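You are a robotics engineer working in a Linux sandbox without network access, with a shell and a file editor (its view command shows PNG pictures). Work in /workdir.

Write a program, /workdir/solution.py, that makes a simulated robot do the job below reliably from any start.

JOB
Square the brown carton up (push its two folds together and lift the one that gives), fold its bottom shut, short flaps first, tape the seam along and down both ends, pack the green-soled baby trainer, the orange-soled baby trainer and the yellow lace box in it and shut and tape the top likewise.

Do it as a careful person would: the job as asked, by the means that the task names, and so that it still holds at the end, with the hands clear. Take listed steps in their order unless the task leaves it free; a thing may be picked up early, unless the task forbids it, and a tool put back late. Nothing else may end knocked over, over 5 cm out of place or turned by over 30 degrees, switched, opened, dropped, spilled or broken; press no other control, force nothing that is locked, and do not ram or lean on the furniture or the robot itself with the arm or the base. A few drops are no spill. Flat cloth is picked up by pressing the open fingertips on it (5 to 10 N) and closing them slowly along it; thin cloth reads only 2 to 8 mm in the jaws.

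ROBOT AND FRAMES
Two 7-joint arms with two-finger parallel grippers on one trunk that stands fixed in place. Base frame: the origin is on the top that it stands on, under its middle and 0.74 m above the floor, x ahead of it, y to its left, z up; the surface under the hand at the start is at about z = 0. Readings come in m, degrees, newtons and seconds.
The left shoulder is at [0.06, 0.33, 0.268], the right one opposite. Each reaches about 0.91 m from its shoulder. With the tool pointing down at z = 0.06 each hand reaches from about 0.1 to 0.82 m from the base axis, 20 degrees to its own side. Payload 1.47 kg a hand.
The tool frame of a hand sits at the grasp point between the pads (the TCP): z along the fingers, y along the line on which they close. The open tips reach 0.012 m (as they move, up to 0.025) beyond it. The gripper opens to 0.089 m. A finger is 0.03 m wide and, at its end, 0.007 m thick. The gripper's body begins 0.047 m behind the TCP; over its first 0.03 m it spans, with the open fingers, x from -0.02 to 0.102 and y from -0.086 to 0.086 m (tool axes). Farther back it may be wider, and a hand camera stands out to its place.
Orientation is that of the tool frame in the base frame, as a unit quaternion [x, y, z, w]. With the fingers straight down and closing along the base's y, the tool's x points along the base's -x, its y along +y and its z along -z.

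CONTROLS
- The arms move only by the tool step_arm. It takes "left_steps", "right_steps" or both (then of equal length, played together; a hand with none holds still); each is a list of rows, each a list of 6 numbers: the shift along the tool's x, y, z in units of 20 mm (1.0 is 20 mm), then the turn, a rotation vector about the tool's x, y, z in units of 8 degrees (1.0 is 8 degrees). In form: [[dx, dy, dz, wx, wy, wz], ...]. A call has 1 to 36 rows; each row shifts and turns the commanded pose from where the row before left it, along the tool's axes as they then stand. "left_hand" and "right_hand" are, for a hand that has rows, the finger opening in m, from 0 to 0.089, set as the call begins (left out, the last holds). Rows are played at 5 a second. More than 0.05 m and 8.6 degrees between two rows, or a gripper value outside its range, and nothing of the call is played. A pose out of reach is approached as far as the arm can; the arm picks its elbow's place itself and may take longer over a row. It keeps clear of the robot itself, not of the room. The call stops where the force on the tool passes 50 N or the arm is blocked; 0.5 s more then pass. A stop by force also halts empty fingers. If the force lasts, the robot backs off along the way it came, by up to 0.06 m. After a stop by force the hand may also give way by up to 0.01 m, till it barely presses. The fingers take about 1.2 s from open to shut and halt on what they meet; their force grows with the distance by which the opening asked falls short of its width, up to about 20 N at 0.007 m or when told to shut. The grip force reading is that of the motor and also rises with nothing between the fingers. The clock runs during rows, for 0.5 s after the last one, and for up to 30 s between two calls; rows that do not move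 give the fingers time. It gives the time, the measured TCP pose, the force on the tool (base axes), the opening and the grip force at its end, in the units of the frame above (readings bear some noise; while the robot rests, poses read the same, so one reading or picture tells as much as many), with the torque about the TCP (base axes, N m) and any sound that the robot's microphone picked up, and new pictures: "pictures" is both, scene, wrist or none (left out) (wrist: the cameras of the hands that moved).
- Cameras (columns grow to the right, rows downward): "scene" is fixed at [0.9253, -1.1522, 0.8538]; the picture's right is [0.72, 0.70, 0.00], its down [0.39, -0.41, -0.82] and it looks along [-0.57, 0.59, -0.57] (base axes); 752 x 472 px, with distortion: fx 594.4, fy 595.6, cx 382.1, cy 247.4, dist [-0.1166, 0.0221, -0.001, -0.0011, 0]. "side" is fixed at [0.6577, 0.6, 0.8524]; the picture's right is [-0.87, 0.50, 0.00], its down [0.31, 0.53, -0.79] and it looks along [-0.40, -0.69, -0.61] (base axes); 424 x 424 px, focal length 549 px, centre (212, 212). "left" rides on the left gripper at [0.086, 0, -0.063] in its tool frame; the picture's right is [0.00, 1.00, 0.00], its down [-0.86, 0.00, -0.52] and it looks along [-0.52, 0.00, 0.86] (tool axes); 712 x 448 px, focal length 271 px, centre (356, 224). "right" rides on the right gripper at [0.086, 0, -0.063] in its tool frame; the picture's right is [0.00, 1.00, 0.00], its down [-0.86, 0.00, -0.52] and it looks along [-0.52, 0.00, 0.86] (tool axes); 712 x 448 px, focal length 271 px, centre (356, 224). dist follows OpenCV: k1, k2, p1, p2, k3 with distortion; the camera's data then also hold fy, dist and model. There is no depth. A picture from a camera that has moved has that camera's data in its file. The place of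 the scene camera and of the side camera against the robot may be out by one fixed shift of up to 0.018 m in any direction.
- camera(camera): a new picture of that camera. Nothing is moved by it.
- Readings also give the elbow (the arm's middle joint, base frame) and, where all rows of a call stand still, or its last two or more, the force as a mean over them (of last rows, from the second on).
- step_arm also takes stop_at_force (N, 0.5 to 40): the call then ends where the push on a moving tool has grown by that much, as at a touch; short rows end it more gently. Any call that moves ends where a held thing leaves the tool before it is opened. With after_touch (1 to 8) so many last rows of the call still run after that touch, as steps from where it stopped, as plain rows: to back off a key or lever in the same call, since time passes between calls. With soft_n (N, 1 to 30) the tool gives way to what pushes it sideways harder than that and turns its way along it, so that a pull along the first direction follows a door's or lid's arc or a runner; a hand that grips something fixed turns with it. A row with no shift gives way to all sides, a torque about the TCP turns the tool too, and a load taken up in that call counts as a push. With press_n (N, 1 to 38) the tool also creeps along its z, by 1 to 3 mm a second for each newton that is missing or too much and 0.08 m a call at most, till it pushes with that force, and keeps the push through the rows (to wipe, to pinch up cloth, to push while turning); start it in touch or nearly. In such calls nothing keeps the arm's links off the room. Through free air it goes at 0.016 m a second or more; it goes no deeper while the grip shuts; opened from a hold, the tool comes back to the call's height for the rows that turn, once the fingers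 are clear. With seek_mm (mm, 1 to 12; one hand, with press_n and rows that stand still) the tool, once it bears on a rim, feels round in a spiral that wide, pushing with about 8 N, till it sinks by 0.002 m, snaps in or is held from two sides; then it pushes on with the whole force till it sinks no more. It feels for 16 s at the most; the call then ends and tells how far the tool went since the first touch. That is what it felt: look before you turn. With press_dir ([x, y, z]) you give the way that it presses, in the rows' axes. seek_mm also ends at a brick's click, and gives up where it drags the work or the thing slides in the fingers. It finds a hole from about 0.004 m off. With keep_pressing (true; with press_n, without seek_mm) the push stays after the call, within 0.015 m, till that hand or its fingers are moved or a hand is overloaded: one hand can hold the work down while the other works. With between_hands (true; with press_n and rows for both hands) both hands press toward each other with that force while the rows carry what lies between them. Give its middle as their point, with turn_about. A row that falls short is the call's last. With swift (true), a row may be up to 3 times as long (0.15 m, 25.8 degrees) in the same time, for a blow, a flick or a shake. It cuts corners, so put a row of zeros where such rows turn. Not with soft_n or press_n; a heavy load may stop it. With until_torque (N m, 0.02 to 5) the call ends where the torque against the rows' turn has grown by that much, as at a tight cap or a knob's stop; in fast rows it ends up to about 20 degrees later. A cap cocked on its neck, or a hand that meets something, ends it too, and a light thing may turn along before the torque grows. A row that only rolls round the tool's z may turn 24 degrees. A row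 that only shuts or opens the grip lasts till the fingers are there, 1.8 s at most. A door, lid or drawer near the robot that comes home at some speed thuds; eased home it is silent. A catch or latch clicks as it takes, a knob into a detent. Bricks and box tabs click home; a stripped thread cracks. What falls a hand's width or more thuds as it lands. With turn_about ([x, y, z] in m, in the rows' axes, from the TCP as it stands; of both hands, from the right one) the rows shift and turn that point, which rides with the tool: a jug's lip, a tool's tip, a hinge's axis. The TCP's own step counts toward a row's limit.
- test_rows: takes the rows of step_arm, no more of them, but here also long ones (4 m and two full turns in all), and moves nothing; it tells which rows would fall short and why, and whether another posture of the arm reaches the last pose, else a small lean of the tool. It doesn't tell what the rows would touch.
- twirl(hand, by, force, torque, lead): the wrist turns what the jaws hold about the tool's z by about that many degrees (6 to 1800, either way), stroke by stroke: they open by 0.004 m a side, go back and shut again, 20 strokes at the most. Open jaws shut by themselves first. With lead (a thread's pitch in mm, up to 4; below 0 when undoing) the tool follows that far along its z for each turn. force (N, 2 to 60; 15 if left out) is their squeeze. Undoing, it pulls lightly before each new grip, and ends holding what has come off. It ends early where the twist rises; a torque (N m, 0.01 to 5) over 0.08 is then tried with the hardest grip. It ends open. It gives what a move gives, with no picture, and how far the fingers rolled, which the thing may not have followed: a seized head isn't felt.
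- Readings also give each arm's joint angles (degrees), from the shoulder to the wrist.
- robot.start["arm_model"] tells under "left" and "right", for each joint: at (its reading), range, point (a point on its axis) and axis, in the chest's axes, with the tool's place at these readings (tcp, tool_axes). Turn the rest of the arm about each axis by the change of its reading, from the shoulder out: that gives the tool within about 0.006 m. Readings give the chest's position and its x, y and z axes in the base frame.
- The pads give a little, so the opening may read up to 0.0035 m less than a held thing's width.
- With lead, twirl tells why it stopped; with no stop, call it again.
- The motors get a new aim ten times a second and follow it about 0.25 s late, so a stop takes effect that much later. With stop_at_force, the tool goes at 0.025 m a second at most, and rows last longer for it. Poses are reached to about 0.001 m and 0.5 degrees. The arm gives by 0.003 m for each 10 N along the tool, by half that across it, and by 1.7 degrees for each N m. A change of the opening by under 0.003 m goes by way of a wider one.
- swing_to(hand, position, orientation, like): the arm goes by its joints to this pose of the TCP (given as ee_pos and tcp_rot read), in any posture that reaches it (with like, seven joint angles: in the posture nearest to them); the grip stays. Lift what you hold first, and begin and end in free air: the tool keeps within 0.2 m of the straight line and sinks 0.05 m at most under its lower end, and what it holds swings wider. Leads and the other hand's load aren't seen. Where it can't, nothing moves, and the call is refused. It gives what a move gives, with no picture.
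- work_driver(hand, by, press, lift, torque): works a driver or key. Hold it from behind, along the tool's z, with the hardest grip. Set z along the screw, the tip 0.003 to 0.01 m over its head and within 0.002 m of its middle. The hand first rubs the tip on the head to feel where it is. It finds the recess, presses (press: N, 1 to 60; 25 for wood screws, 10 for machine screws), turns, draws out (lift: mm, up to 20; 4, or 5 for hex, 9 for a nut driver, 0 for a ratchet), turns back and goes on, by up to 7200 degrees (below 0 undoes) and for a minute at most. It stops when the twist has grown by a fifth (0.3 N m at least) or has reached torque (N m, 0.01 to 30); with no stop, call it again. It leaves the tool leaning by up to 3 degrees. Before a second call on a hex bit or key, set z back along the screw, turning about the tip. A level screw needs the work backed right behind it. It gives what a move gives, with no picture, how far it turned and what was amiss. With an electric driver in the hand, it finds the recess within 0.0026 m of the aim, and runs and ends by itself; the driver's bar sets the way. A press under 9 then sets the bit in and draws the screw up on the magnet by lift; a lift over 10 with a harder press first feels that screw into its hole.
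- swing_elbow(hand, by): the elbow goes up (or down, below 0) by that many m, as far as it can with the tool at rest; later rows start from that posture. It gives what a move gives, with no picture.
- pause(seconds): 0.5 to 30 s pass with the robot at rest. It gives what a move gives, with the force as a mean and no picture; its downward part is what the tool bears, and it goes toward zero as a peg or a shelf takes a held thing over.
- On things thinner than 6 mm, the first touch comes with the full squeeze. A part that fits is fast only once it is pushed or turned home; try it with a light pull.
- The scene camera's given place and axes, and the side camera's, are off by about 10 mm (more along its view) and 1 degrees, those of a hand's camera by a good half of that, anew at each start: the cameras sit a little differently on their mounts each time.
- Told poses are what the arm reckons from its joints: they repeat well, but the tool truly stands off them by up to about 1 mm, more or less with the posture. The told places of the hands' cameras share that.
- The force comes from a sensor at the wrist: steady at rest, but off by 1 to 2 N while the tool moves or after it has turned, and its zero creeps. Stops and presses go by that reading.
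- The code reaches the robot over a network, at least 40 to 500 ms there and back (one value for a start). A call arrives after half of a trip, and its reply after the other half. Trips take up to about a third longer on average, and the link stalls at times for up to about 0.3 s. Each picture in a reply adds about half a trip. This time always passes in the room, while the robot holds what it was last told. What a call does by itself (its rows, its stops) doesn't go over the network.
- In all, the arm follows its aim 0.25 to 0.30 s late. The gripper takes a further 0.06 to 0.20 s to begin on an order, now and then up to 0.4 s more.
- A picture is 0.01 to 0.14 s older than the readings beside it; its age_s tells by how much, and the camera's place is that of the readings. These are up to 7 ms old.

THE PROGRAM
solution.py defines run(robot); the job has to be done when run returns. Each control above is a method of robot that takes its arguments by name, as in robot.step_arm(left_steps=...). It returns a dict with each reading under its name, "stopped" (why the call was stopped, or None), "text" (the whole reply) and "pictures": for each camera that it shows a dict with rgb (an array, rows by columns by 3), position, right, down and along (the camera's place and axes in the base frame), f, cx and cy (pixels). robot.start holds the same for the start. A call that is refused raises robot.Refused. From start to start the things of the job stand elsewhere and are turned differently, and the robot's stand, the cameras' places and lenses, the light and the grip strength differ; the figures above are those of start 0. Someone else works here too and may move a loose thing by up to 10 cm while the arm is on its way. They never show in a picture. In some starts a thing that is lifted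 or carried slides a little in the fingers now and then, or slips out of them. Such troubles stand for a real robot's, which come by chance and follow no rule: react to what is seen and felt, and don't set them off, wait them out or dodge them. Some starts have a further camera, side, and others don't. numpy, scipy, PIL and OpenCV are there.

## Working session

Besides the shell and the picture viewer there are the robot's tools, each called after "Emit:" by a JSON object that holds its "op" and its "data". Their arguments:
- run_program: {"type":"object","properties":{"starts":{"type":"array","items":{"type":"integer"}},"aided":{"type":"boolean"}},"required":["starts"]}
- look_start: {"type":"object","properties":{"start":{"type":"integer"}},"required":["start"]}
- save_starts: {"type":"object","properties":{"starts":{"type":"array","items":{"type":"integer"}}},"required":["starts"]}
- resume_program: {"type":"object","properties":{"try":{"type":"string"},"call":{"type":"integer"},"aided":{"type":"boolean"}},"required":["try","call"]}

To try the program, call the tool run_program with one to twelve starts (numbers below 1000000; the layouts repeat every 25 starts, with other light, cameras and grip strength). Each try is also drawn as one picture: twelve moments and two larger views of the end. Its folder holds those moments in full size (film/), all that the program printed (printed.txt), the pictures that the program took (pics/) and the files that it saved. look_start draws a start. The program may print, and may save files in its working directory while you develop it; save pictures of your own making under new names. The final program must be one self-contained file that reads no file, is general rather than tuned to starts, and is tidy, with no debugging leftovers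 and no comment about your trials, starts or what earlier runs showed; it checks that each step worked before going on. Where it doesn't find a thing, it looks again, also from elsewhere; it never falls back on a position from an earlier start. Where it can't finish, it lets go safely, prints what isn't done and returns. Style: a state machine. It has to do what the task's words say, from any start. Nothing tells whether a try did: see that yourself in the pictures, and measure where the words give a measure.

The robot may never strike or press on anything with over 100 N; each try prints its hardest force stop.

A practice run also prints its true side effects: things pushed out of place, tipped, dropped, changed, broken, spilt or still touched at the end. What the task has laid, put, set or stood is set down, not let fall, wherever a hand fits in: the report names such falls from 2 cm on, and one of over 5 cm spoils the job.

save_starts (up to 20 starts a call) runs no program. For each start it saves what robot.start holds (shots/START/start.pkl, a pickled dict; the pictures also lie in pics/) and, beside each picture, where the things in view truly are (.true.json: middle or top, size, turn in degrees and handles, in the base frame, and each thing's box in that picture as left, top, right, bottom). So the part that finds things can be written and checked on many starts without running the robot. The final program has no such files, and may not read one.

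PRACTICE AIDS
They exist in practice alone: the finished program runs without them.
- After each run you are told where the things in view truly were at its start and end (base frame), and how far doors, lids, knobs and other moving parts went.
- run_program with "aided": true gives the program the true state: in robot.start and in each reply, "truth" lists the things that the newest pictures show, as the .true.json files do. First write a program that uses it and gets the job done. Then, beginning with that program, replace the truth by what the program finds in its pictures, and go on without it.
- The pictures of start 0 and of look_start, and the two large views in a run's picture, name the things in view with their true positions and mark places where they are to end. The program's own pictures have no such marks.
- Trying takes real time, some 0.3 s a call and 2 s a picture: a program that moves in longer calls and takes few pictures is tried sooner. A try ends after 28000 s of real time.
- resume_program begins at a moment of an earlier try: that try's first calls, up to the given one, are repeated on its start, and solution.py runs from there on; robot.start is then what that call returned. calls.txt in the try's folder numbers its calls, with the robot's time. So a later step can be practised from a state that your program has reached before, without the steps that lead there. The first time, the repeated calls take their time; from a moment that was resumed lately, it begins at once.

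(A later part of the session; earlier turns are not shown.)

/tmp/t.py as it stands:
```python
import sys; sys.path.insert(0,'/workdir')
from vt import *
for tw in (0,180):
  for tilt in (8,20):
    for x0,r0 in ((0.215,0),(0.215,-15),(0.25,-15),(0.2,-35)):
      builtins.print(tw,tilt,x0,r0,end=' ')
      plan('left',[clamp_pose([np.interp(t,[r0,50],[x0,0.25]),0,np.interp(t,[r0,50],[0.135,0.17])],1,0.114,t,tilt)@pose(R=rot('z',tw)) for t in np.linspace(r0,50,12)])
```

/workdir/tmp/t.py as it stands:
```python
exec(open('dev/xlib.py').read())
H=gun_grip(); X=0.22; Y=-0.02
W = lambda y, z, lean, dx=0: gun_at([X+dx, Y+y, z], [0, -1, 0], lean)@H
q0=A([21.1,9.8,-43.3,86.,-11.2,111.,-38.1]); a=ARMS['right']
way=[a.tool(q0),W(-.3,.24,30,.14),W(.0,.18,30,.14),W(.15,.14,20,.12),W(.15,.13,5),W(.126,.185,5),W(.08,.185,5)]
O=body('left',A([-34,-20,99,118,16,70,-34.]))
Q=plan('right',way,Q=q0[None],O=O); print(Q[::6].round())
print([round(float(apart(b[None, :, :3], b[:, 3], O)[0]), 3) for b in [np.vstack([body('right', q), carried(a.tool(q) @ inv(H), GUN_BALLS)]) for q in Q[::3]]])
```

```bash
cd /workdir && sed -n 480,980p src/e_job.py
```

```text
            return self.shove_clear(name)
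        hand, hold, spot = best
        self.grasp(name, hand, hold, approach(spot @ hold)[::-1])
        rig.follow({hand: [spot @ hold]}, step=0.005, stop_at_force=15)
        self.leave_at(spot)

    def lay_down(self, spot):
        rig, (_, hand, hold) = self.rig, self.held
        way = approach(spot @ hold)
        rig.ready_alone(hand, way)
        rig.follow({hand: way[:-1]})
        self.lower(way[-1], 0.05)
        self.leave_at(spot)

    def lower(self, T, leeway):
        """Lowers the held thing till it stands, which it has to with the hand at most the leeway above T."""
        rig, (name, hand, _) = self.rig, self.held
        self.check_hold()
        if rig.move({hand: [raised(T, 0.012)]}, step=0.0055, stop_at_force=10):
            rig.touch(hand, raised(T, -0.006), 2.5)
        if rig.pose(hand)[2, 3] > T[2, 3] + leeway:
            raise Trouble(f'the {name} does not go all the way down')

    def leave_at(self, spot):
        rig, (name, hand, hold) = self.rig, self.held
        way = approach(spot @ hold)
        self.let_go(self.opening(name))
        self.eyes.note(name, spot)
        rig.follow({hand: way[-2:-1]})
        self.eyes.spot(name, hand)
        rig.follow({hand: way[:1]})

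    def slide(self, name, target, holds, opening):
        """Slides a thing to the target under the fingertips, set on it as one of the holds says."""
        rig, place = self.rig, self.eyes.places[name]
        rig.grip(both(lambda hand: opening))
        ways = [[raised(place @ hold, 0.07), *(T @ hold for T in shuffle(place, target))] for hold in holds]
        _, hand, index = rig.choose(ways, [name])
        if not hand:
            raise Trouble(f'no hand gets at the {name}')
        rig.ready_alone(hand, ways[index], [name])
        way = ways[index][1:]
        rig.follow({hand: [raised(way[0], 0.012)]}, step=0.01)
        if not rig.touch(hand, raised(way[0], -0.012), 5):
            raise Trouble(f'the fingers do not meet the {name}')
        way = [raised(T, rig.aim[hand][2, 3] - T[2, 3] - 0.002) for T in way]
        rig.follow({hand: way[:1]}, settle=1)
        rig.follow({hand: way[1:]}, step=0.008, angle=3, settle=1)
        rig.follow({hand: [raised(way[-1], 0.09)]})
        self.eyes.note(name, target)

    def ease_leaflet_back(self):
        """Pushes each end of the leaflet's foot back a little if it reaches onto the bench."""
        rig, leaflet = self.rig, self.eyes.places.get(LEAFLET)
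        foot = np.outer(np.linspace(-0.5, 0.5, 15), Y) * LEAFLET_WIDTH + 0.01 * Z
        if leaflet is None or nearest([BENCH], apply(leaflet, foot)) > 0:
            return 'place_sheet'
        line = min(BENCH_DEPTH, self.home.setdefault(LEAFLET, leaflet)[0, 3] + 0.03)
        rig.grip(both(lambda hand: 0))
        for x, y, _ in sorted(apply(leaflet, foot[[2, -3]]), key=lambda end: end[0]):
            ways = [[shift(along, y, z) @ turn(Y, -10) @ turn(X, lean) @ down(heading) @ shift(0, 0, -tip_length(0))
                     for along, z in ((x - 0.03, 0.1), (x - 0.03, 0.024), (line + 0.004, 0.024), (line - 0.02, 0.1))]
                    for lean in (0, 30, -30) for heading in (90, -90)]
            _, hand, index = rig.choose(ways, [LEAFLET, CARTON])
            if hand and x < line + 0.01:
                rig.ready_alone(hand, ways[index], [LEAFLET, CARTON])
                rig.follow({hand: ways[index]}, step=0.005, stop_at_force=15)
        self.eyes.note(LEAFLET, on_table(line + 0.001, leaflet[1, 3]))
        return 'place_sheet'

    # squaring up

    def place_sheet(self):
        """Slides the flat carton to where both hands can reach its folds."""
        sheet = self.eyes.carton()
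        if near(sheet, SQUARING_SPOT, 0.008, 2.5):
            return 'square_up'
        holds = [shift(x, y - WIDTH / 2, HEIGHT[FLAT] + tip_length(OPEN)) @ down(heading)
                 for x, y in ((0, 0), (0, 0.04), (0.02, 0.08), (0.02, 0.12)) for heading in (90, -90)]
        self.slide(CARTON, sheet_way(sheet)[1], holds, OPEN)
        return 'place_sheet'

    def square_up(self):
        """Pushes the folds together, lifts the one that gives, and bends it past square so that it stays."""
        rig = self.rig
        sheet = self.eyes.places[CARTON]

        def frame(angle):
            return sheet @ shift(0, np.interp(angle, [30, 75], [0, -0.085]), 0)

        def stop(angle, away=0.0):
            return frame(angle) @ edge_on(LEFT, (0, LENGTH / 2 + away, np.interp(angle, [35, 88], [0.002, 0.016])),
                                          np.interp(angle, [35, 88], [0, 27]))

        def lifter(angle, away=0.0, press=0.0):
            fold = (0, -LENGTH / 2 - WIDTH * cos(angle) - away, CARD + WIDTH * sin(angle) - press)
            tilt, overlap = np.interp(angle, [10, 60], [10, 20]), np.interp(angle, [10, 60, 80], [0.005, 0.02, 0.026])
            return (frame(angle) @ shift(fold) @ turn(Y, np.interp(angle, [30, 80], [12, 0])) @ turn(X, tilt) @ down(0)
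                    @ shift(0, -OPEN / 2, overlap - tip_length(OPEN)))

        rising = np.arange(10, 89, 6)
        rig.grip({LEFT: 0.03, RIGHT: OPEN})
        rig.ready({LEFT: [raised(stop(2, 0.012), 0.08), stop(2, 0.012)] + [stop(a) for a in rising],
                   RIGHT: [raised(lifter(2, 0.015), 0.08), lifter(2, 0.015)] + [lifter(a) for a in rising]}, [CARTON])
        rig.follow({LEFT: [stop(2, 0.012)], RIGHT: [lifter(2, 0.015)]}, step=0.012, settle=1)
        squeeze = 0.006
        for angle in (2, 2, 2, 2.5, 3, 4, 6, 10):
            rig.follow({LEFT: [stop(angle, -squeeze)], RIGHT: [lifter(angle, -squeeze)]}, step=0.003, settle=3)
            squeeze += np.clip((35 + rig.force(RIGHT)[1]) / 2500, -0.002, 0.005)
        easing = [(angle, -squeeze * max(0, 1 - (angle - 10) / 25)) for angle in rising]
        rig.follow({LEFT: [stop(*k) for k in easing], RIGHT: [lifter(*k) for k in easing]}, step=0.005, settle=1)
        for press in np.arange(0.006, 0.016, 0.0015):
            rig.follow({RIGHT: [lifter(88, 0, press)]}, settle=2)
            if rig.force(RIGHT)[2] > 9:
                break
        else:
            raise Trouble('the carton did not open')
        rig.follow({LEFT: [raised(stop(88, 0.02), 0.05), raised(stop(88, 0.06), 0.2)]})
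        rig.follow({RIGHT: [lifter(angle, 0, press) for angle in range(93, 134, 5)]}, step=0.007, settle=12)
        returning = [lifter(angle, 0, press / 2) for angle in range(128, 87, -5)]
        rig.follow({RIGHT: returning + [raised(lifter(88, 0.02), 0.08)]}, step=0.015)
        self.eyes.confirm(LYING, place=frame(55))
        return 'stand_up'

    # turning the carton over

    def between_hands(self, way_of):
        """Carries the carton by its ends. way_of tells each hand's way at a distance from the carton's middle."""
        rig = self.rig
        wide, tight = END + 0.018, END - 0.0035
        coming = both(lambda hand: [raised(way_of(hand, wide)[0], 0.07), way_of(hand, wide)[0]])
        leaving = both(lambda hand: [way_of(hand, wide)[-1], raised(way_of(hand, wide + 0.015)[-1], 0.11)])
        rig.grip(both(lambda hand: 0.022))
        rig.ready(both(lambda hand: coming[hand] + way_of(hand, tight) + leaving[hand]), [CARTON])
        rig.follow(coming, settle=2)
        slack = rig.force(LEFT)[1] - rig.force(RIGHT)[1]
        rig.follow(both(lambda hand: way_of(hand, tight)[:1]), step=0.003, settle=3)
        squeeze = (rig.force(LEFT)[1] - rig.force(RIGHT)[1] - slack) / 2
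        if squeeze < 2:
            raise Trouble('the carton is not between the hands')
        tight -= (11 - squeeze) / 3000
        rig.follow(both(lambda hand: way_of(hand, tight)), step=0.01, angle=4, settle=1)
        rig.follow(leaving, step=0.008)

    def centred_carton(self):
        """Measures the standing carton, after sliding it back to its spot if it has strayed."""
        carton = self.eyes.carton()
        if near(carton, STANDING_SPOT, 0.011, 3.5):
            return carton
        height = HEIGHT[self.eyes.stance] - 0.03
        self.between_hands(lambda hand, reach: [T @ edge_on(hand, (0, SIDE[hand] * reach, height), 12, 15)
                                                for T in (carton, STANDING_SPOT)])
        self.eyes.note(CARTON, STANDING_SPOT)
        return self.eyes.carton()

    def tip_over(self, stance, next_stance, pin, drift=BASE):
        """Takes the carton between the hands by its ends and tips it a quarter turn away from the robot.

        pin is where the fingers hold it: how far behind the edge it tips over, and how high. The hands
        turn it in the air till the pin is past that edge, then set the edge down and let it pivot.
        They allow for the drift that the carton has afterwards, as it settles and is worked on.
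        """
        edge = self.eyes.places[CARTON] @ shift(REACH[stance], 0, 0)
        last_edge = STANDING_SPOT @ inv(drift) @ shift(-REACH[next_stance], 0, 0)
        carried = np.degrees(np.arctan2(*pin)) + 17
        first_roll = 46 - carried

        def hold(hand, edge, angle, reach):
            point = apply(turn(Y, angle), (-pin[0], SIDE[hand] * reach, pin[1]))
            return edge @ edge_on(hand, point, 12, np.interp(angle, [0, carried, 90], [first_roll, 46, 25]))

        def tipping(hand, reach):
            stages = np.r_[np.linspace(0, carried, 5), np.linspace(carried, 90, 7)]
            drawn_in = np.r_[0, 0.06, 0.26, 0.6, np.full(5, 0.9), 0.92, 0.96, 1]
            heights = np.r_[0.015, np.full(4, 0.022), np.linspace(-0.001, -0.002, 7)]
            return [hold(hand, raised(blend(edge, last_edge, share), z), angle, reach)
                    for angle, share, z in zip(stages, drawn_in, heights)]

        self.between_hands(tipping)
        self.eyes.confirm(next_stance, None if next_stance == ON_SIDE else (0, 0), STANDING_SPOT)

    def stand_up(self):
        self.tip_over(LYING, INVERTED, (0.097, 0.135), on_table(0, 0, 4))
        return 'fold_short_flaps'

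    def lay_on_side(self):
        self.tip_over(INVERTED, ON_SIDE, (0.075, 0.138))
        return 'set_upright'

    def set_upright(self):
        self.tip_over(ON_SIDE, UPRIGHT, (0.07, 0.13), on_table(0.008, 0, -3))
        return 'pack'

    # packing

    def unpacked(self):
        return [name for name in GOODS if name not in self.packed]

    def pack(self):
        rig, hand, name = self.rig, LEFT, self.unpacked()[0]
        berth, carton = BERTHS[name], self.centred_carton()
        cost, _, hold = self.easiest_hold(name, self.eyes.places[name], berth.holds, [hand])
        if cost > 2 * FAIR:
            self.set_aside(name)
            return 'pack'
        self.pick(name, hand, hold)
        T = berth.tool(carton, hold)
        rig.ready({hand: [raised(T, 0.19), T]}, [CARTON])
        self.lower(T, 0.013)
        self.let_go(rig.width(hand) + 0.014)
        rig.grip({hand: rig.width(hand) - 0.004})
        rig.follow({hand: [raised(T, 0.06)]}, step=0.008)
        rig.follow({hand: [raised(T, 0.19)]})
        if not self.eyes.in_carton(name):
            raise Trouble(f'the {name} does not stand in the carton')
        return 'tuck_in'

    def tuck_in(self):
        """Shoves the thing just packed to the wall, to make room for the next."""
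        rig, hand, name = self.rig, LEFT, self.unpacked()[0]
        berth = BERTHS[name]
        if berth.shove:
            way = berth.shoving(self.eyes.places[CARTON])
            rig.grip({hand: 0})
            rig.ready({hand: way}, [CARTON])
            entered = rig.move({hand: way[:2]}, step=0.015)
            if entered and rig.move({hand: way[2:-1]}, step=0.005, angle=3, stop_at_force=10):
                rig.grip({hand: berth.shove[-1]})
                rig.grip({hand: 0})
            rig.follow({hand: [raised(rig.aim[hand], 0.24 - rig.aim[hand][2, 3])]})
        self.packed.append(name)
        return 'pack' if self.unpacked() else 'fold_short_flaps'

    # folding the flaps

    def fold_short_flaps(self):
        rig, stance = self.rig, self.eyes.stance
        hinges = raised(self.centred_carton(), HEIGHT[stance] - 2 * CARD)
        tilt, deepest = 25, (155 if stance == INVERTED else 106)

        def pusher(hand, angle, radius=0.062, away=0.0):
            off = CARD + away + max(0, 0.03 * sin(angle - 90 + tilt))
            y, z = LENGTH / 2 - radius * sin(angle) + off * cos(angle), radius * cos(angle) + off * sin(angle)
            return hinges @ edge_on(hand, (0, SIDE[hand] * y, z), tilt, 5)

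        coming = both(lambda hand: [pusher(hand, 0, 0.11, 0.04), pusher(hand, 0, away=0.025)])
        folding = both(lambda hand: [pusher(hand, angle) for angle in np.linspace(0, deepest, 16)])
        leaving = both(lambda hand: [pusher(hand, 90), pusher(hand, 45, away=0.01), pusher(hand, 10, 0.13)])
        rig.grip(both(lambda hand: 0.02))
        rig.ready(both(lambda hand: coming[hand] + folding[hand] + leaving[hand]), [CARTON])
        rig.follow(coming)
        rig.follow(folding, step=0.007, settle=8)
        rig.follow(leaving, step=0.012)
        self.eyes.confirm(stance, (87 if stance == INVERTED else 54, 0))
        return 'fold_long_flaps' if stance == INVERTED else 'pin_short_flaps'

    def pin_short_flaps(self):
        """Over the goods the short flaps do not stay down, so one hand pins them till the far flap is over them."""
        rig = self.rig
        hinges = raised(self.centred_carton(), HEIGHT[UPRIGHT] - CARD)
        pin = hinges @ shift(-0.03, 0, tip_length(OPEN) - 0.028) @ down(180)

        def pusher(angle, radius=0.05, away=0.0):
            return on_long_flap(LEFT, hinges, angle, radius, away, y=0.05)

        coming = [pusher(0, 0.12, 0.02), pusher(0, away=0.02)]
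        folding = [pusher(angle) for angle in range(0, 91, 6)]
        rig.grip({LEFT: 0, RIGHT: OPEN})
        rig.ready({LEFT: coming + folding, RIGHT: [raised(pin, 0.12), pin]}, [CARTON])
        rig.follow({LEFT: coming[1:], RIGHT: [pin]}, step=0.005, stop_at_force=20)
        self.bear_down(RIGHT, pin, 12)
        rig.follow({LEFT: folding}, step=0.007)
        self.bear_down(LEFT, raised(folding[-1], 0.002), 22)
        rig.follow({RIGHT: [raised(pin, 0.13)]}, step=0.012)
        return 'fold_last_flap'

    def fold_last_flap(self):
        """Folds the near flap while the other hand's push on the far one keeps the carton in place."""
        rig = self.rig
        hinges = raised(self.eyes.places[CARTON], HEIGHT[UPRIGHT] - CARD)

        def pusher(angle, radius=0.055, away=0.0):
            return on_long_flap(RIGHT, hinges, angle, radius, away, y=-0.02)

        coming = [pusher(0, 0.12, 0.02), pusher(0, away=0.02)]
        folding = [pusher(angle) for angle in range(0, 91, 6)]
        leaving = {hand: [shift(SIDE[hand] * 0.02, 0, 0.04) @ T, shift(SIDE[hand] * 0.03, SIDE[hand] * 0.06, 0.13) @ T]
                   for hand, T in ((LEFT, rig.aim[LEFT]), (RIGHT, folding[-1]))}
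        rig.grip({RIGHT: 0})
        rig.ready({RIGHT: coming + folding + leaving[RIGHT]}, [CARTON])
        rig.follow({RIGHT: coming})
        rig.follow({RIGHT: folding}, step=0.007, settle=8)
        rig.follow(leaving, step=0.012)
        self.eyes.confirm(UPRIGHT, (87, 47))
        return 'take_gun'

    def fold_long_flaps(self):
        rig = self.rig
        hinges = raised(self.centred_carton(), HEIGHT[INVERTED] - CARD)
        coming = both(lambda hand: [shift(0, SIDE[hand] * 0.05, 0) @ on_long_flap(hand, hinges, 0, 0.12, 0.02),
                                    on_long_flap(hand, hinges, 0, 0.1, 0.02), on_long_flap(hand, hinges, 0, away=0.02)])
        folding = both(lambda hand: [on_long_flap(hand, hinges, angle) for angle in range(0, 91, 6)])
        leaving = both(lambda hand: [on_long_flap(hand, hinges, 60), on_long_flap(hand, hinges, 30),
                                     shift(0, SIDE[hand] * 0.08, 0) @ on_long_flap(hand, hinges, 10, 0.13)])
        rig.grip(both(lambda hand: 0))
        rig.ready(both(lambda hand: coming[hand] + folding[hand] + leaving[hand]), [CARTON])
        rig.follow(coming)
        rig.follow(folding, step=0.007, settle=8)
        rig.follow(leaving, step=0.012)
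        self.eyes.confirm(INVERTED, (87, 47))
        return 'take_gun'

    # taping

    def easiest_lift(self, place, hold=GUN_HOLD):
        """The cost, and the way in the lying gun's frame, of raising it clear of everything with the right hand."""
        def room(T):
            return nearest(self.others(GUN), apply(place @ T, GUN_BALLS[:, :3]))

        needed = min(room(BASE) - 0.005, 0.04)
        lifts = np.array([gun_lift(back, aside) for back in (0, 0.1, 0.2) for aside in (0, -0.06, 0.06)])
        ways = [[raised(hold, 0.09), *(lift @ hold)] for lift in lifts if min(map(room, lift)) > needed]
        cost, hand, index = self.rig.choose([list(place @ way) for way in ways], [GUN], [RIGHT], FAIR)
        return cost, ways[index] if hand else None

    def carry_gun(self, spots):
        """Carries the gun level, by its handle, to one of the spots, or else to where the other hand can take over."""
        holds = grasps_at(GUN_NECK)
        move = self.easiest_carry(GUN, holds, spots) or self.easiest_carry(GUN, holds, self.spots_near(GUN, RELAY_SPOT))
        self.carry(GUN, move)

    def make_gun_handy(self):
        """Moves the gun if it lies on the bench or is awkward to raise."""
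        def handy(place, cost=FAIR):
            return nearest([BENCH, SQUARING_STRIP], footprint(GUN, place)) > 0.02 and self.easiest_lift(place)[0] < cost

        for _ in range(3):
            if handy(self.eyes.places[GUN], 3 * FAIR):
                return
            self.carry_gun(list(itertools.islice(filter(handy, self.spots_near(GUN, GUN_SPOT, (0, -30))), 4)))

    def lay_gun_ready(self):
        self.make_gun_handy()
        return 'ease_leaflet_back'

    def take_gun(self):
        rig, eyes, hand = self.rig, self.eyes, RIGHT
        self.make_gun_handy()
        self.centred_carton()
        rig.grip({hand: 0.055})
        lift = self.gun_way(GUN_HOLD)
        rig.ready_alone(hand, list(eyes.places[GUN] @ lift), [GUN])
        way = eyes.spot(GUN, hand) @ lift
        rig.follow({hand: way[:2]}, step=0.005, stop_at_force=10)
        self.take_hold(GUN, hand, GUN_HOLD)
        self.slip, self.aside = np.zeros(3), 0.0
        rig.follow({hand: way[2:]}, settle=2)
        self.check_gun()
        return 'hold_flaps'

    def gun_way(self, hold):
        way = self.easiest_lift(self.eyes.places[GUN], hold)[1]
        if way is None:
            raise Trouble('the right hand does not get at the place of the tape gun')
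        return way

    def roll_on(self, way, normal, push, give):
        """Rolls the gun along the way, pushing against the normal; give is the hand's yield in m/N.

        Returns how often tape was heard to come off the roll.
        """
        rig, ahead = self.rig, list(way)
        rig.follow({RIGHT: [shift(normal * 0.012) @ way[0]]}, step=0.012, settle=4)
        rig.sounds.clear()
        unloaded, depth, deepest = rig.force(RIGHT), -0.004, 0.012 + push * give
        while ahead:
            rig.follow({RIGHT: [shift(-normal * depth) @ ahead[0]]}, step=0.004, settle=3)
            lack = push - (rig.force(RIGHT) - unloaded) @ normal
            if len(ahead) < len(way) or lack < 0.1 * push or depth == deepest:
                ahead.pop(0)
            depth = min(depth + 0.7 * lack * give, deepest)
        rig.follow({RIGHT: [shift(normal * max(deepest - depth, 0.01)) @ way[-1]]}, step=0.006)
        return rig.sounds.count('rip')

    def tape(self, way, normal, push, give, rips):
        """Tape only takes with the roller on the seam, so a stroke with too few rips is made again to either side."""
        for aside in self.aside + np.array([0, 0.011, -0.011]):
            if self.roll_on([shift(aside, 0, 0) @ T for T in way], normal, push, give) >= rips:
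                self.aside = aside
                return
        raise Trouble('the tape does not take')

    def seam(self):
        return Seam(self.eyes.places[CARTON], HEIGHT[self.eyes.stance], self.slip)

    def check_gun(self):
        """Measures how far the roller is out of place because the gun has slid or turned in the fingers."""
        self.check_hold()
        hold = self.eyes.in_hand(*self.held)
        if hold is not None:
            self.slip = apply(GUN_HOLD @ inv(hold), GUN_ROLLER) - GUN_ROLLER
        if norm(self.slip) > 0.03:
            raise Trouble('the tape gun sits badly in the fingers')

    def bear_down(self, hand, T, force):
        """Lowers the fingers on what lies at T till they press on it with the force."""
        rig = self.rig
        for height in np.arange(-0.002, -0.024, -0.002):
            rig.follow({hand: [raised(T, height)]}, step=0.005, settle=2)
            if rig.force(hand)[2] > force:
                return
        raise Trouble('the fingers do not meet the carton')

    def hold_flaps(self):
        """Brings the gun to the start of the seam, and holds the long flaps shut with the other hand."""
        rig, seam = self.rig, self.seam()
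        rig.grip({LEFT: 0})
        rig.ready(seam.rehearsal(), [CARTON])
        rig.follow({LEFT: [seam.ASIDE]})
        rig.follow({RIGHT: seam.crossing}, step=0.015)
        rig.follow({LEFT: seam.over_flaps})
        rig.follow({RIGHT: seam.coming}, step=0.015, settle=1)
        rig.grip({LEFT: OPEN})
        self.bear_down(LEFT, seam.holding, 26)
        self.check_gun()
        return 'tape_first_end'

    def tape_first_end(self):
        seam = self.seam()
        self.tape(seam.first_end, seam.carton[:3, 1], push=4.7, give=0.0025, rips=2)
        self.rig.follow({RIGHT: [seam.first_edge]}, step=0.008)
        self.tape(seam.along[:2], Z, push=7, give=0.0005, rips=1)
        self.eyes.expect(self.eyes.stance, (90, 90))
        return 'tape_seam'

    def tape_seam(self):
        rig, seam = self.rig, self.seam()
        rig.follow({LEFT: [raised(seam.holding, 0.04)]})
        rig.grip({LEFT: 0})
        rig.follow({LEFT: [seam.ASIDE]})
        self.tape(seam.along[1:], Z, push=7, give=0.0005, rips=9)
        rig.follow({RIGHT: seam.last_edge})
        self.check_hold()
        return 'tape_last_end'

    def tape_last_end(self):
        rig, seam = self.rig, self.seam()
        rig.follow({LEFT: [raised(seam.steadying, 0.03)]})
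        rig.grip({LEFT: OPEN})
        self.bear_down(LEFT, seam.steadying, 15)
        self.tape(seam.last_end, -seam.carton[:3, 1], push=4.7, give=0.0012, rips=2)
        rig.follow({RIGHT: [seam.cut]}, step=0.012)
        rig.follow({LEFT: [raised(seam.steadying, 0.12)]})
        if 'snap' not in rig.sounds:
            raise Trouble('the tape is not cut')
        return 'put_gun_down'

    def lay_gun_down(self):
        rig, hand, place = self.rig, RIGHT, self.eyes.places[GUN]
        way = list(place @ self.gun_way(shift(-self.slip[0], 0, 0) @ GUN_HOLD))[::-1]
        rig.ready_alone(hand, way)
        self.check_hold()
        rig.follow({hand: way[:-1]}, step=0.015, settle=1)
        self.let_go(0.055)
        self.eyes.note(GUN, place)
        rig.follow({hand: way[-1:]})
        self.eyes.spot(GUN, hand)

    def put_gun_down(self):
        if self.held:
            self.lay_gun_down()
        elif self.eyes.stance == INVERTED:
            self.make_gun_handy()
        return 'check_seam'

    def check_seam(self):
        if not self.eyes.seam_taped():
            raise Trouble('the tape does not run along the seam and down both ends')
        self.taped.append(self.eyes.stance)
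        return 'lay_on_side' if self.eyes.stance == INVERTED else 'put_gun_back'

    # tidying up

    def put_gun_back(self):
        if near(self.eyes.places[GUN], self.home[GUN], 0.03, 15):
            return 'stand_clear'
        self.carry_gun([self.home[GUN]])
        return 'put_gun_back'

    def stand_clear(self):
        for hand in HANDS:
            if self.rig.aim[hand][2, 3] < 0.3:
                self.rig.rest(hand)
        return 'done'


def run(robot):
    Job(robot).run()
```

```bash
cd /workdir && cat src/a_geom.py; sed -n 150,484p src/b_arm.py
```

```text
"""Squares up a flat carton, shuts and tapes its bottom, packs it, and shuts and tapes its top.

Lengths are in metres and angles in degrees; a pose is a 4 x 4 matrix in the base frame.
The job is the state machine in class Job; Eyes finds things, Rig moves the arms.
"""
import collections
import functools
import itertools
import re

import cv2
import numpy as np
from numpy.linalg import inv, norm
from scipy.ndimage import map_coordinates
from scipy.optimize import least_squares
from scipy.spatial.transform import Rotation

LEFT, RIGHT = 'left', 'right'
HANDS = (LEFT, RIGHT)
SIDE = {LEFT: 1, RIGHT: -1}
OTHER = {LEFT: RIGHT, RIGHT: LEFT}
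X, Y, Z = np.eye(3)
OPEN = 0.089


class Trouble(Exception):
    """A step did not come out as it should."""


# ---------------------------------------------------------------- geometry

def sin(angle):
    return np.sin(np.radians(angle))


def cos(angle):
    return np.cos(np.radians(angle))


def wrap(angle, period=360):
    return (angle + period / 2) % period - period / 2


def shift(*offset):
    T = np.eye(4)
    T[:3, 3] = np.ravel(offset)
    return T


def turn(axis, angle):
    T = np.eye(4)
    T[:3, :3] = Rotation.from_rotvec(np.radians(angle) * np.asarray(axis)).as_matrix()
    return T


def on_table(x, y, yaw=0.0):
    return shift(x, y, 0) @ turn(Z, yaw)


def yaw_of(T):
    return np.degrees(np.arctan2(T[1, 0], T[0, 0]))


def raised(T, height):
    return shift(0, 0, height) @ T


def apply(T, points):
    return np.asarray(points, float) @ T[:3, :3].T + T[:3, 3]


def down(heading):
    """The tool pointing down, with its camera toward the heading."""
    return turn(Z, heading) @ turn(X, 180)


def gap(a, b):
    """Distance and angle between two poses."""
    cosine = (np.trace(a[:3, :3].T @ b[:3, :3]) - 1) / 2
    return norm(a[:3, 3] - b[:3, 3]), np.degrees(np.arccos(np.clip(cosine, -1, 1)))


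def near(a, b, distance, angle):
    return np.less_equal(gap(a, b), (distance, angle)).all()


def rotation_vector(T):
    return Rotation.from_matrix(T[:3, :3]).as_rotvec(degrees=True)


def blend(a, b, share):
    T = a @ turn(rotation_vector(inv(a) @ b), share)
    T[:3, 3] += share * (b[:3, 3] - a[:3, 3])
    return T


def fill_in(ways, step, angle):
    """Cuts each hand's list of poses into short steps that the hands take together."""
    paths = {hand: [way[0]] for hand, way in ways.items()}
    for i in range(1, max(map(len, ways.values()))):
        legs = {hand: (paths[hand][-1], way[min(i, len(way) - 1)]) for hand, way in ways.items()}
        count = max(1, int(np.ceil(max(np.max(np.divide(gap(*leg), (step, angle))) for leg in legs.values()))))
        for hand, leg in legs.items():
            paths[hand] += [blend(*leg, (k + 1) / count) for k in range(count)]
    return paths


class Block:
    """A box in a frame, given by its ranges along that frame's axes."""

    def __init__(self, frame, *ranges):
        self.frame = frame @ shift(np.mean(ranges, axis=1))
        self.back = inv(self.frame)
        self.half = np.ptp(ranges, axis=1) / 2

    def distance(self, points):
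        excess = np.abs(apply(self.back, points)) - self.half
        return norm(np.maximum(excess, 0), axis=-1) + np.minimum(excess.max(-1), 0)

    def hides(self, eye, points):
        """Whether the box is in the way from the eye to each point."""
        eye = apply(self.back, eye)
        rays = apply(self.back, points) - eye + 1e-9
        entering, leaving = np.sort([(side * self.half - eye) / rays for side in (-1, 1)], axis=0)
        return np.maximum(entering.max(-1), 0) < np.minimum(leaving.min(-1), 1)


def nearest(blocks, points):
    return min(block.distance(points).min() for block in blocks)


class Rig:
    """Moves the arms, keeping them clear of each other and of the known obstacles."""

    def __init__(self, robot):
        self.robot = robot
        self.reply = robot.start
        self.arms = {hand: Arm(SIDE[hand]) for hand in HANDS}
        self.aim = {hand: self.pose(hand) for hand in HANDS}
        self.load = {hand: NO_BALLS for hand in HANDS}
        self.obstacles = {'table': [TABLE_TOP], 'mast': MAST, 'fence': FENCE}
        self.dead_ends = collections.defaultdict(list)
        self.sounds = []

    # readings

    def pose(self, hand):
        T = shift(self.reply[hand + '_ee_pos'])
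        T[:3, :3] = Rotation.from_quat(self.reply[hand + '_tcp_rot']).as_matrix()
        return T

    def joints(self, hand):
        return np.array(self.reply[hand + '_joint angles'], float)

    def force(self, hand):
        return np.array(self.reply[hand + '_ft_force'], float)

    def width(self, hand):
        return self.reply[hand + '_width']

    # planning

    def balls(self, hand, Q):
        return self.arms[hand].balls(Q, np.vstack([finger_balls(self.width(hand)), self.load[hand]]))

    def clearance(self, hand, Q, touching=None):
        """For each posture the arm's distance from itself and from the room.

        With touching, the obstacles it names do not count, nor do the fingers and their load.
        """
        arm = self.arms[hand]
        centres, radii = self.balls(hand, Q)
        i, j = arm.pairs
        own = (norm(centres[:, i] - centres[:, j], axis=2) - radii[i] - radii[j]).min(1)
        moving = slice(np.count_nonzero(arm.link == 0), len(radii) if touching is None else len(arm.link))
        blocks = [b for name, group in self.obstacles.items() if name not in (touching or ()) for b in group]
        room = np.min([(b.distance(centres[:, moving]) - radii[moving]).min(1) for b in blocks], axis=0)
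        trunk, held = slice(np.count_nonzero(arm.link <= 4)), slice(len(arm.link), None)
        return own, np.minimum(room, ball_gap(centres[:, trunk], radii[trunk], centres[:, held], radii[held]))

    def spacing(self, hand, Q):
        """For each posture the arm's distance from the other arm as it stands."""
        return ball_gap(*self.balls(hand, Q), *self.balls(OTHER[hand], self.joints(OTHER[hand])))

    def tracks(self, hand, path, alone):
        """The joint tracks by which the arm can follow a path, with their strain, the easiest first.

        An arm is reluctant to turn its wrist over, and if it works alone, to turn its shoulder round.
        """
        arm = self.arms[hand]
        starts = arm.postures(path[0])
        for posture in self.dead_ends[hand]:
            starts = starts[np.abs(starts - posture).max(1) > 40]
        if not len(starts):
            return []
        Q, miss = arm.follow(starts, path)
        jump = np.abs(np.diff(Q, axis=1, prepend=Q[:, :1])).max((1, 2))
        strain = (shortfall(arm.spare_travel(Q).min(1), 22, 6) + (jump / 25) ** 2 + 1000 * (miss > 0.01)
                  + ((Q[:, :, [1, 2, 4]] / [90, 200, 200]) ** 2).sum(2).mean(1)
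                  + (2 + 3 * alone) * (Q[:, 0, 5] < 0) + alone * ((Q[:, 0, [0, 2]] / 135) ** 4).sum(1)
                  + (((Q[:, 0] - self.joints(hand)) / [250, 250, 250, 250, 250, 250, 600]) ** 2).sum(1))
        Q = Q[:, spread(len(path), 40)]
        return [(strain[k], Q[k]) for k in np.argsort(strain) if strain[k] < TOO_AWKWARD]

    def plan(self, ways, touching=(), partner=None, limit=TOO_AWKWARD):
        """The cost and the joint tracks of the easiest manner to follow the ways; no tracks if all cost over the limit.

        With a way for one hand only, partner is the posture of the other arm.
        """
        options = {hand: self.tracks(hand, path, len(ways) == 1) for hand, path in fill_in(ways, 0.03, 8).items()}
        for hand in set(HANDS) - set(ways):
            options[hand] = [(0, np.array([self.joints(hand) if partner is None else partner]))]

        @functools.cache
        def examine(hand, k):
            cost, Q = options[hand][k]
            if hand in ways:
                own, room = (d.min() for d in self.clearance(hand, Q, touching))
                cost += shortfall(own, 0.072, 0.006) + shortfall(room, 0.025, 0.007)
            return cost, self.balls(hand, Q)

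        best = np.inf, None
        pairings = itertools.product(*(enumerate(options[hand]) for hand in HANDS))
        for (i, (left_strain, left)), (j, (right_strain, right)) in pairings:
            if left_strain + right_strain < limit and examine(LEFT, i)[0] + right_strain < limit:
                cost = examine(LEFT, i)[0] + examine(RIGHT, j)[0]
                if cost < limit:
                    cost += shortfall(ball_gap(*examine(LEFT, i)[1], *examine(RIGHT, j)[1]).min(), 0.06, 0.011)
                if cost < limit:
                    best, limit = (cost, {LEFT: left, RIGHT: right}), cost
        return best

    def choose(self, ways, touching=(), hands=HANDS, enough=EASY):
        """The first of the ways that one arm follows easily enough while the other gives room, or else
        the least awkward: (cost, hand, index)."""
        best = TOO_AWKWARD, None, None
        for (index, way), hand in itertools.product(enumerate(ways), hands):
            cost = self.plan({hand: way}, touching, giving_room(hand, way), 0.9 * best[0])[0]
            if cost < best[0]:
                best = cost, hand, index
            if cost < enough:
                break
        return best

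    def route(self, hand, goal, attempt=0):
        """Postures through which the arm can swing to the goal, or None. Each attempt finds another way.

        Two trees of free swings grow from both ends till they meet. What the hand carries is
        not tipped about the line between the pads, on which it could turn.
        """
        arm, start = self.arms[hand], self.joints(hand)
        ends = np.array([start, goal])
        at_ends = np.array([*self.clearance(hand, ends), self.spacing(hand, ends)]) - 0.004
        random, berth = np.random.default_rng(attempt), (0, 0.012, 0, 0.025, 0.005)[attempt]
        lever = norm(self.load[hand][:, :3], axis=1).max(initial=0)
        pitches, first, last = arm.pitch(ends), arm.tool(start), arm.tool(goal)

        def free(Q):
            away = np.abs(Q[:, None] - ends).max(2)
            needed = np.minimum((at_ends[:, None] + (0.0002 + berth / 40) * away).min(2),
                                np.add([[0.05], [0.03], [0.06]], berth))
            distances = np.array([*self.clearance(hand, Q), self.spacing(hand, Q)])
            level = norm(arm.frames(Q)[0][:, 7, :2, 1], axis=1)
            tipped = level * (np.abs(arm.pitch(Q) - pitches.mean()) - np.ptp(pitches) / 2)
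            in_range = arm.spare_travel(Q) > min(8, *arm.spare_travel(ends)) - 1
            return (distances > needed).all(0) & (tipped * lever < 2) & in_range

        def advance(a, b):
            """b, if the arm gets there from a; else a posture well before it is blocked."""
            line = np.linspace(a, b, int(np.abs(a - b).max() / 3) + 2)
            for k in range(1, len(line), 12):
                blocked = np.flatnonzero(~free(line[k:k + 12]))
                if len(blocked):
                    return line[int(0.7 * (k + blocked[0] - 1))]
            return b

        def over_the_way(scatter, tree):
            """A posture that holds the tool over its straight way."""
            share = np.clip(random.uniform(-0.2, 1.2), 0, 1)
            q = start + share * (goal - start) + random.normal(0, scatter, 7)
            T = blend(first, last, share)
            T[:3, 3] += random.uniform((-1, -1, 0), (1, 1, 2)) * scatter / 250
            yaw, lean = random.normal(0, scatter, 2)
            T[:3, :3] = (turn(Z, yaw / 2) @ turn(np.cross(Z, T[:3, 1]), lean) @ T)[:3, :3]
            return min(arm.postures(T), key=lambda option: norm(option - q), default=q)

        def wrist_high(scatter, tree):
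            shares = np.clip(random.uniform(-0.5, 1.5, 2), 0, 1).repeat((4, 3))
            q = start + shares * (goal - start) + random.normal(0, scatter / 2, 7)
            q[[1, 3]] = q[1] * random.uniform(), random.uniform(50, 120)
            return q

        def near_the_tree(scatter, tree):
            tip = tree[random.integers(len(tree))][-1]
            return tip + random.normal(0, 1.5 * scatter, 7) * random.integers(2, size=7)

        def grow(tree, target):
            branch = min(tree, key=lambda branch: norm((branch[-1] - target) * [1, 1, 1, 1, 0.6, 0.6, 0.3]))
            tree.append([*branch, advance(branch[-1], target)])
            return tree[-1] if (tree[-1][-1] != branch[-1]).any() else tree.pop()

        if at_ends[2, 1] < 0.01:
            return None
        if attempt < 2 and advance(start, goal) is goal:
            return [goal]
        trees = [[start]], [[goal]]
        for k in range(700):
            sample = (over_the_way, wrist_high, near_the_tree)[0 if lever > 0.1 else k // 2 % 3]
            branch = grow(trees[k % 2], sample(random.uniform(5, min(25 + k / 4, 60)), trees[k % 2]))
            other = grow(trees[1 - k % 2], branch[-1])
            if other[-1] is branch[-1]:
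                way, stops = (other + branch[::-1] if k % 2 else branch + other[::-1]), [start]
                while len(way) > 1:
                    beyond = range(len(way) - 1 - (len(stops) == 1), 1, -1)
                    way = way[next((i for i in beyond if advance(way[0], way[i]) is way[i]), 1):]
                    stops.append(way[0])
                return stops[1:]
        return None

    # motion

    def take_in(self, reply):
        self.reply = reply
        for line in reply['text'].splitlines():
            if line.startswith('heard:'):
                self.sounds += [word.strip() for word in line[6:].split(',')]

    def swing(self, hand, goal):
        """One straight move of the joints, in halves where the tool would stray far; returns whether it got there."""
        arm, start = self.arms[hand], self.joints(hand)
        T = arm.tool(goal)
        places = arm.frames(np.linspace(start, goal, 9))[1][:, 7]
        strays = (norm(places - np.linspace(places[0], places[-1], 9), axis=1).max() > 0.14
                  or places[:, 2].min() < places[[0, -1], 2].min() - 0.03)
        if not strays:
            try:
                self.take_in(self.robot.swing_to(hand=hand, position=T[:3, 3].tolist(), like=goal.tolist(),
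                                                 orientation=Rotation.from_matrix(T[:3, :3]).as_quat().tolist()))
            except self.robot.Refused:
                if np.abs(goal - start).max() < 15:
                    return False
            else:
                self.aim[hand] = self.pose(hand) if self.reply['stopped'] else T
                if self.reply['stopped']:
                    raise Trouble(f'the {hand} arm was stopped on its way')
                return self.stands_at(hand, goal)
        return self.swing(hand, (start + goal) / 2) and self.swing(hand, goal)

    def travel(self, hand, goal):
        for attempt in range(5):
            stops = self.route(hand, goal, attempt)
            if stops is None and attempt == 0:
                break
            if stops is not None and all(self.swing(hand, q) for q in stops):
                return True
        return False

    def ready(self, ways, touching=()):
        """Brings each hand to the start of its way, in a posture that suits all of the way."""
        for _ in range(4):
            cost, tracks = self.plan(ways, touching)
            if cost > TOO_AWKWARD:
                break
            order = sorted(ways, key=lambda hand: -self.spacing(hand, tracks[hand][:1])[0])
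            if len(ways) > 1 and self.route(order[0], tracks[order[0]][0]) is None:
                self.rest(order[1])
            if all(self.travel(hand, tracks[hand][0]) for hand in order):
                stuck = self.falling_short(ways)
                if not stuck:
                    return
            else:
                stuck = [hand for hand in order if not self.stands_at(hand, tracks[hand][0])]
            for hand in stuck[:1]:
                self.dead_ends[hand].append(tracks[hand][0])
        raise Trouble('the work is out of reach for the ' + ' and '.join(ways) + ' arm')

    def falling_short(self, ways):
        """The hands that, by the robot's own reckoning, would not get along their ways."""
        paths = fill_in(ways, 0.06, 16)
        count = max(map(len, paths.values()))
        if count == 1:
            return []
        text = self.robot.test_rows(**{hand + '_steps': rows_along([path[k] for k in spread(count, 37)])
                                       for hand, path in paths.items()})['text']
        return [hand for hand in ways if hand + ' hand would fall short' in text]

    def stands_at(self, hand, posture):
        return np.abs(self.joints(hand) - posture).max() < 12

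    def rest(self, hand, posture=REST):
        """Takes the hand up and out of the way, if need be after the other."""
        if not (self.stands_at(hand, posture) or self.travel(hand, posture)
                or self.travel(OTHER[hand], REST) and self.travel(hand, posture)):
            raise Trouble(f'the {hand} arm has no free way')

    def ready_alone(self, hand, way, touching=()):
        """As ready, for one hand, to which the other arm gives room."""
        if not self.stands_at(OTHER[hand], SHOULDER_BACK):
            self.rest(OTHER[hand], giving_room(hand, way))
        self.ready({hand: way}, touching)

    def move(self, ways, widths=None, step=0.025, angle=6.0, settle=0, **options):
        """Takes the hands through their poses together; returns whether they got to the end."""
        paths = fill_in({hand: [self.aim[hand], *way] for hand, way in ways.items()}, step, angle)
        paths = {hand: path[1:] + path[-1:] * settle for hand, path in paths.items()}
        options.update({hand + '_hand': float(width) for hand, width in (widths or {}).items()})
        done = 0
        while done < max(map(len, paths.values())):
            for hand, path in paths.items():
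                part = [self.aim[hand], *path[done:done + 36]]
                options[hand + '_steps'], self.aim[hand] = rows_along(part), part[-1]
            self.take_in(self.robot.step_arm(**options))
            stopped = self.reply['stopped'] or ''
            if not stopped and 'out of reach' not in self.reply['text']:
                done += 36
                continue
            self.aim.update({hand: self.pose(hand) for hand in (HANDS if stopped else ways)})
            # Fingers that come off card they pressed on are reported as if they had lost it.
            parted = re.search(r'row (\d+) \((\w+) hand\): the held thing left', stopped)
            if not parted or len(self.load[parted[2]]):
                return False
            done += max(int(parted[1]) - 2, 0)
        return True

    def follow(self, ways, **options):
        """As move, for a motion that has to get to its end."""
        if not self.move(ways, **options):
            raise Trouble('a move of the ' + ' and '.join(ways) + ' hand was cut short')

    def grip(self, widths):
        widths = {hand: width for hand, width in widths.items() if abs(width - self.width(hand)) > 0.001}
        if widths:
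            self.move({hand: [self.aim[hand]] for hand in widths}, widths, settle=1)

    def touch(self, hand, T, force):
        """Moves slowly toward T; returns whether the hand met something."""
        self.move({hand: [T]}, step=0.002, stop_at_force=force)
        return bool(self.reply['stopped'])


def giving_room(hand, way):
    """The posture in which the other arm leaves the hand room for its way."""
    return SHOULDER_BACK if min(SIDE[hand] * T[1, 3] for T in way) < -0.09 else REST


def rows_along(path):
    steps = [inv(a) @ b for a, b in zip(path, path[1:])]
    return [np.r_[T[:3, 3] / 0.02, rotation_vector(T) / 8].tolist() for T in steps]


def spread(count, most):
    """At most so many indices, spread evenly from the first to the last of count."""
    return np.unique(np.linspace(0, count - 1, most).round().astype(int))


def ball_gap(centres_a, radii_a, centres_b, radii_b):
    """The least distance between two sets of balls, for each of a stack of such sets."""
    squares = ((centres_a ** 2).sum(2)[:, :, None] + (centres_b ** 2).sum(2)[:, None]
               - 2 * centres_a @ centres_b.transpose(0, 2, 1))
    return (np.sqrt(np.maximum(squares, 0)) - radii_a[:, None] - radii_b).min((1, 2))


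def shortfall(value, wanted, scale):
    return (np.maximum(0, wanted - value) / scale) ** 2
```

```bash
cd /workdir && cat dev/drops.py; echo ------; cat dev/hook.py; echo ------; cat dev/t.py; echo -----; cat mk; echo ----; cat res; echo ----; cat lg
```

```text
MAX_STEPS=200; VERBOSE=1
def recover(job, resume, stop):
    global STOP_AT
    job.visits.clear(); job.failures.clear(); job.failures['x'] = 0; job.state, job.resume_at, STOP_AT = 'back_off', resume, stop; job.run()
def main(job):
    global STOP_AT, TRIES
    TRIES = 3
    rig, eyes = job.rig, job.eyes; rng = np.random.default_rng(int(rig.robot.start['pictures']['left']['rgb'].sum()))
    STOP_AT = 'clear_bench'; job.run(); job.state = 'clear_bench'
    if eyes.places[GUN][1, 3] > 0: TRIES, STOP_AT = 4, None; return job.run()
    STOP_AT = 'ease_leaflet_back'; job.run(); Job.centred_carton = lambda self: None
    for name in (GUN, ORANGE, GUN, [GREEN, LACES][rng.integers(2)]):
        log('#### drop', name)
        try:
            if name == GUN:
                job.take_gun(); lean = rng.uniform(-15, 50); h = rng.uniform(.02, .12)
                T = shift(rng.uniform(.24, .3), -.55 + .15 * sin(lean), h) @ turn(Y, rng.uniform(-3, 12)) @ turn(X, lean) @ turn(Y, 90) @ shift(-np.array(GUN_ROLLER)) @ GUN_HOLD
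                rig.ready({RIGHT: [raised(T, .05), T]}); rig.follow({RIGHT: [T]}); job.let_go(OPEN)
                recover(job, 'put_gun_back', None)
            else:
                _, hand, hold = job.easiest_hold(name, eyes.places[name], grasps_of(name), [LEFT]); job.pick(name, hand, hold)
                T = shift(rng.uniform(.28, .34), rng.uniform(.1, .16), .13) @ turn(Z, yaw_of(eyes.places[name]) + rng.uniform(-40, 40)) @ turn(X, rng.choice([-48, 48])) @ hold
                rig.ready({hand: [T]}); job.let_go(OPEN)
                recover(job, 'clear_bench', 'lay_gun_ready')
        except Trouble as e: log('EXC test', e)
        if eyes.tumbles: break
------


# ======== dev only
import builtins, pickle, base64, time, traceback, json
np.set_printoptions(precision=3, suppress=True, linewidth=220)
def log(*a):
    with open('log.txt', 'a') as f: builtins.print(*a, file=f)
def fmt(v, k=1, n=0): return ','.join(f'{x * k:.{n}f}' for x in v)
class Spy:
    def __init__(s, robot):
        s.r = robot; s.start = robot.start; s.Refused = robot.Refused; s.truth = {}; s.fresh = {}; s.t = robot.start['time']; s.n = 0; s.note(robot.start)
        global SPY; SPY = s
    def note(s, rep):
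        s.t = rep.get('time', s.t)
        if rep.get('truth'):
            s.fresh = {t['name']: t for t in rep['truth']}; s.truth.update(s.fresh)
    def brief(s):
        o = [f"{''.join(w[0] for w in n.split()[2:])}={t['now']:.0f}" for n, t in s.fresh.items() if 'now' in t and abs(t['now']) > 2.5 and n not in ('brown carton right wall', 'brown carton back wall')]
        c = s.fresh.get('brown carton')
        return ' '.join(sorted(o)) + (f" C {fmt(c['centre'], 1000)} y{c['yaw']:.0f} t{c['tilt']}" if c else '')
    def __getattr__(s, name):
        def call(**a):
            try: rep = getattr(s.r, name)(**a)
            except s.Refused as e:
                log(f'  {s.t:.0f} REFUSED {name} {e}')
                if name == 'swing_to':
                    h = a['hand']; Q = np.linspace(JOB.rig.joints(h), a['like'], 5); c = (*JOB.rig.clearance(h, Q), JOB.rig.spacing(h, Q))
                    log('     ', h, fmt(Q[0]), '->', fmt(Q[-1]), 'own', fmt(c[0], 1000), 'room', fmt(c[1], 1000), 'mut', fmt(c[2], 1000), 'z', fmt(JOB.rig.arms[h].frames(Q)[1][:, 7, 2], 1000))
                raise
            s.note(rep); s.n += 1
            if name == 'test_rows' and 'short' in rep['text']: log(f'  {s.n} TEST', rep['text'][:300])
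            if name in ('step_arm', 'swing_to'):
                hs = [a['hand']] if name == 'swing_to' else [h for h in HANDS if h + '_steps' in a]
                odd = [l[:260] for l in rep['text'].split('\n') if 'heard' in l or 'reach' in l] + (['touch' if 'as was asked' in rep['stopped'] else rep['stopped'][:130]] if rep['stopped'] else [])
                if name == 'swing_to':
                    off = np.abs(np.array(rep[hs[0] + '_joint angles']) - a['like']).max()
                    if norm(rep[hs[0] + '_ft_force']) > 9.5: odd.append('FORCE')
                    if off > 12: odd.append(f'off {fmt(a["like"])} got {fmt(rep[hs[0] + "_joint angles"])} from {fmt(JOB.rig.joints(hs[0]))}')
                if odd or (VERBOSE and name == 'step_arm'):
                    log(f'  {s.n}', name[:2], *[f"{h[0]} {fmt(rep[h + '_ee_pos'], 1000)} F {fmt(rep[h + '_ft_force'])} w{rep[h + '_width'] * 1000:.0f} |" for h in hs], s.brief() if VERBOSE > 1 else '', *odd)
            return rep
        return call
_plan = Rig.plan
def tell(rig, ways, touching, c, tr, tag=''):
    log(f'    plan {tag} {c:.1f}', *([] if tr is None else [f"mut {ball_gap(*rig.balls(LEFT, tr[LEFT]), *rig.balls(RIGHT, tr[RIGHT])).min() * 1000:.0f}"] + [f"| {h[0]} {fmt(tr[h][0])} o/r {fmt([d.min() for d in rig.clearance(h, tr[h], touching)], 1000)} lim {rig.arms[h].spare_travel(tr[h]).min():.0f}" for h in ways]))
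def plan(self, ways, touching=(), *a, **k):
    c, tr = _plan(self, ways, touching, *a, **k); st = traceback.extract_stack()
    if c > PLAN_LIMIT * len(ways) and st[-2].name == 'ready': tell(self, ways, touching, c, tr, st[-3 - (st[-3].name == 'ready_alone')].name)
    return c, tr
Rig.plan = plan; PLAN_LIMIT = 3
VERBOSE = 1
MEMORY = None; STOP_AT = None; MAX_STEPS = 60
_step = Job.step
def step(self):
    global MAX_STEPS
    MAX_STEPS -= 1
    mem = dict(job={k: v for k, v in vars(self).items() if k not in ('rig', 'eyes')}, eyes={k: v for k, v in vars(self.eyes).items() if k not in ('rig', 'views')},
               rig={k: getattr(self.rig, k) for k in ('aim', 'load')}, obstacles={n: [(b.frame, b.half) for b in g] for n, g in self.rig.obstacles.items() if n not in ('mast', 'fence', 'table')}, truth=SPY.truth, n=SPY.n, reply={k: v for k, v in self.rig.reply.items() if k != 'pictures'})
    mem['eyes']['tumbles'] = {n: tuple(t) for n, t in self.eyes.tumbles.items()}
    pickle.dump(mem, open(f'mem_{SPY.n:04d}_{self.state}.pkl', 'wb'))
    log(f'== {self.state} t={SPY.t:.0f} call {SPY.n}')
    if self.state == STOP_AT or MAX_STEPS < 0: return 'done'
    try: return _step(self)
    except Trouble as e: log('EXC', [f.name for f in traceback.extract_tb(e.__traceback__)[2:]], e); raise
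Job.step = step
def run(robot):
    global JOB
    JOB = job = Job(Spy(robot))
    if MEMORY:
        import zlib
        m = pickle.loads(zlib.decompress(base64.b64decode(MEMORY))); vars(job).update(m['job']); vars(job.eyes).update(m['eyes']); vars(job.rig).update(m['rig']); SPY.truth = {**m['truth'], **SPY.truth}; SPY.n = m.get('n', 0)
        job.eyes.tumbles = {n: Tumble(*t) for n, t in job.eyes.tumbles.items()}
        job.rig.obstacles.update({n: [Block(f, *np.c_[-h, h]) for f, h in g] for n, g in m['obstacles'].items()})
    try: main(job)
    except Exception as e: log('EXC', repr(e), [(f.name, f.line[:60]) for f in traceback.extract_tb(e.__traceback__)[5:]])
def main(job):
    job.state = START_AT or job.state; job.run()
START_AT = None
------
MAX_STEPS=110; VERBOSE=1
-----
#!/bin/bash
# ./mk            final program;  ./mk a b ..  program + dev/hook.py + dev/a.py + dev/b.py
cd /workdir; cat src/*.py $( [ $# -gt 0 ] && echo dev/hook.py; for a in "$@"; do echo dev/$a.py; done) > solution.py; python3 -m py_compile solution.py
----
#!/usr/bin/env python3
# ./res RUN STATE [k] -> writes dev/mem.py, prints the call number
import sys, glob, base64, zlib
d = glob.glob(f'/workdir/runs/{sys.argv[1]}*')[0]; fs = sorted(glob.glob(f'{d}/mem_*_{sys.argv[2]}.pkl')); f = fs[int(sys.argv[3]) if len(sys.argv) > 3 else 0]
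print(d.split('/')[-1], 'call', int(f.split('mem_')[1][:4]))
open('/workdir/dev/mem.py', 'w').write(f'MEMORY = {base64.b64encode(zlib.compress(open(f, "rb").read()))!r}\n')
----
#!/bin/bash
# logs: [R=run] [S="2 8"] [N=] [W=] ./lg [regex]   (default regex: oddities)
cd /workdir; n=${R:-$(ls runs | tail -1 | cut -c1-3)}
if [ -n "$S" ]; then ds=$(for s in $S; do ls -d runs/${n}_start$s; done); else ds=$(ls -d runs/${n}*); fi
for d in $ds; do echo "# $d"; grep -E "${1:-EXC|SEE|HELD|TEST|off |REF|reach|force|block|thud|left the}" $d/log.txt | cut -c1-${W:-190} | ${H:-tail} -${N:-30}; done
```

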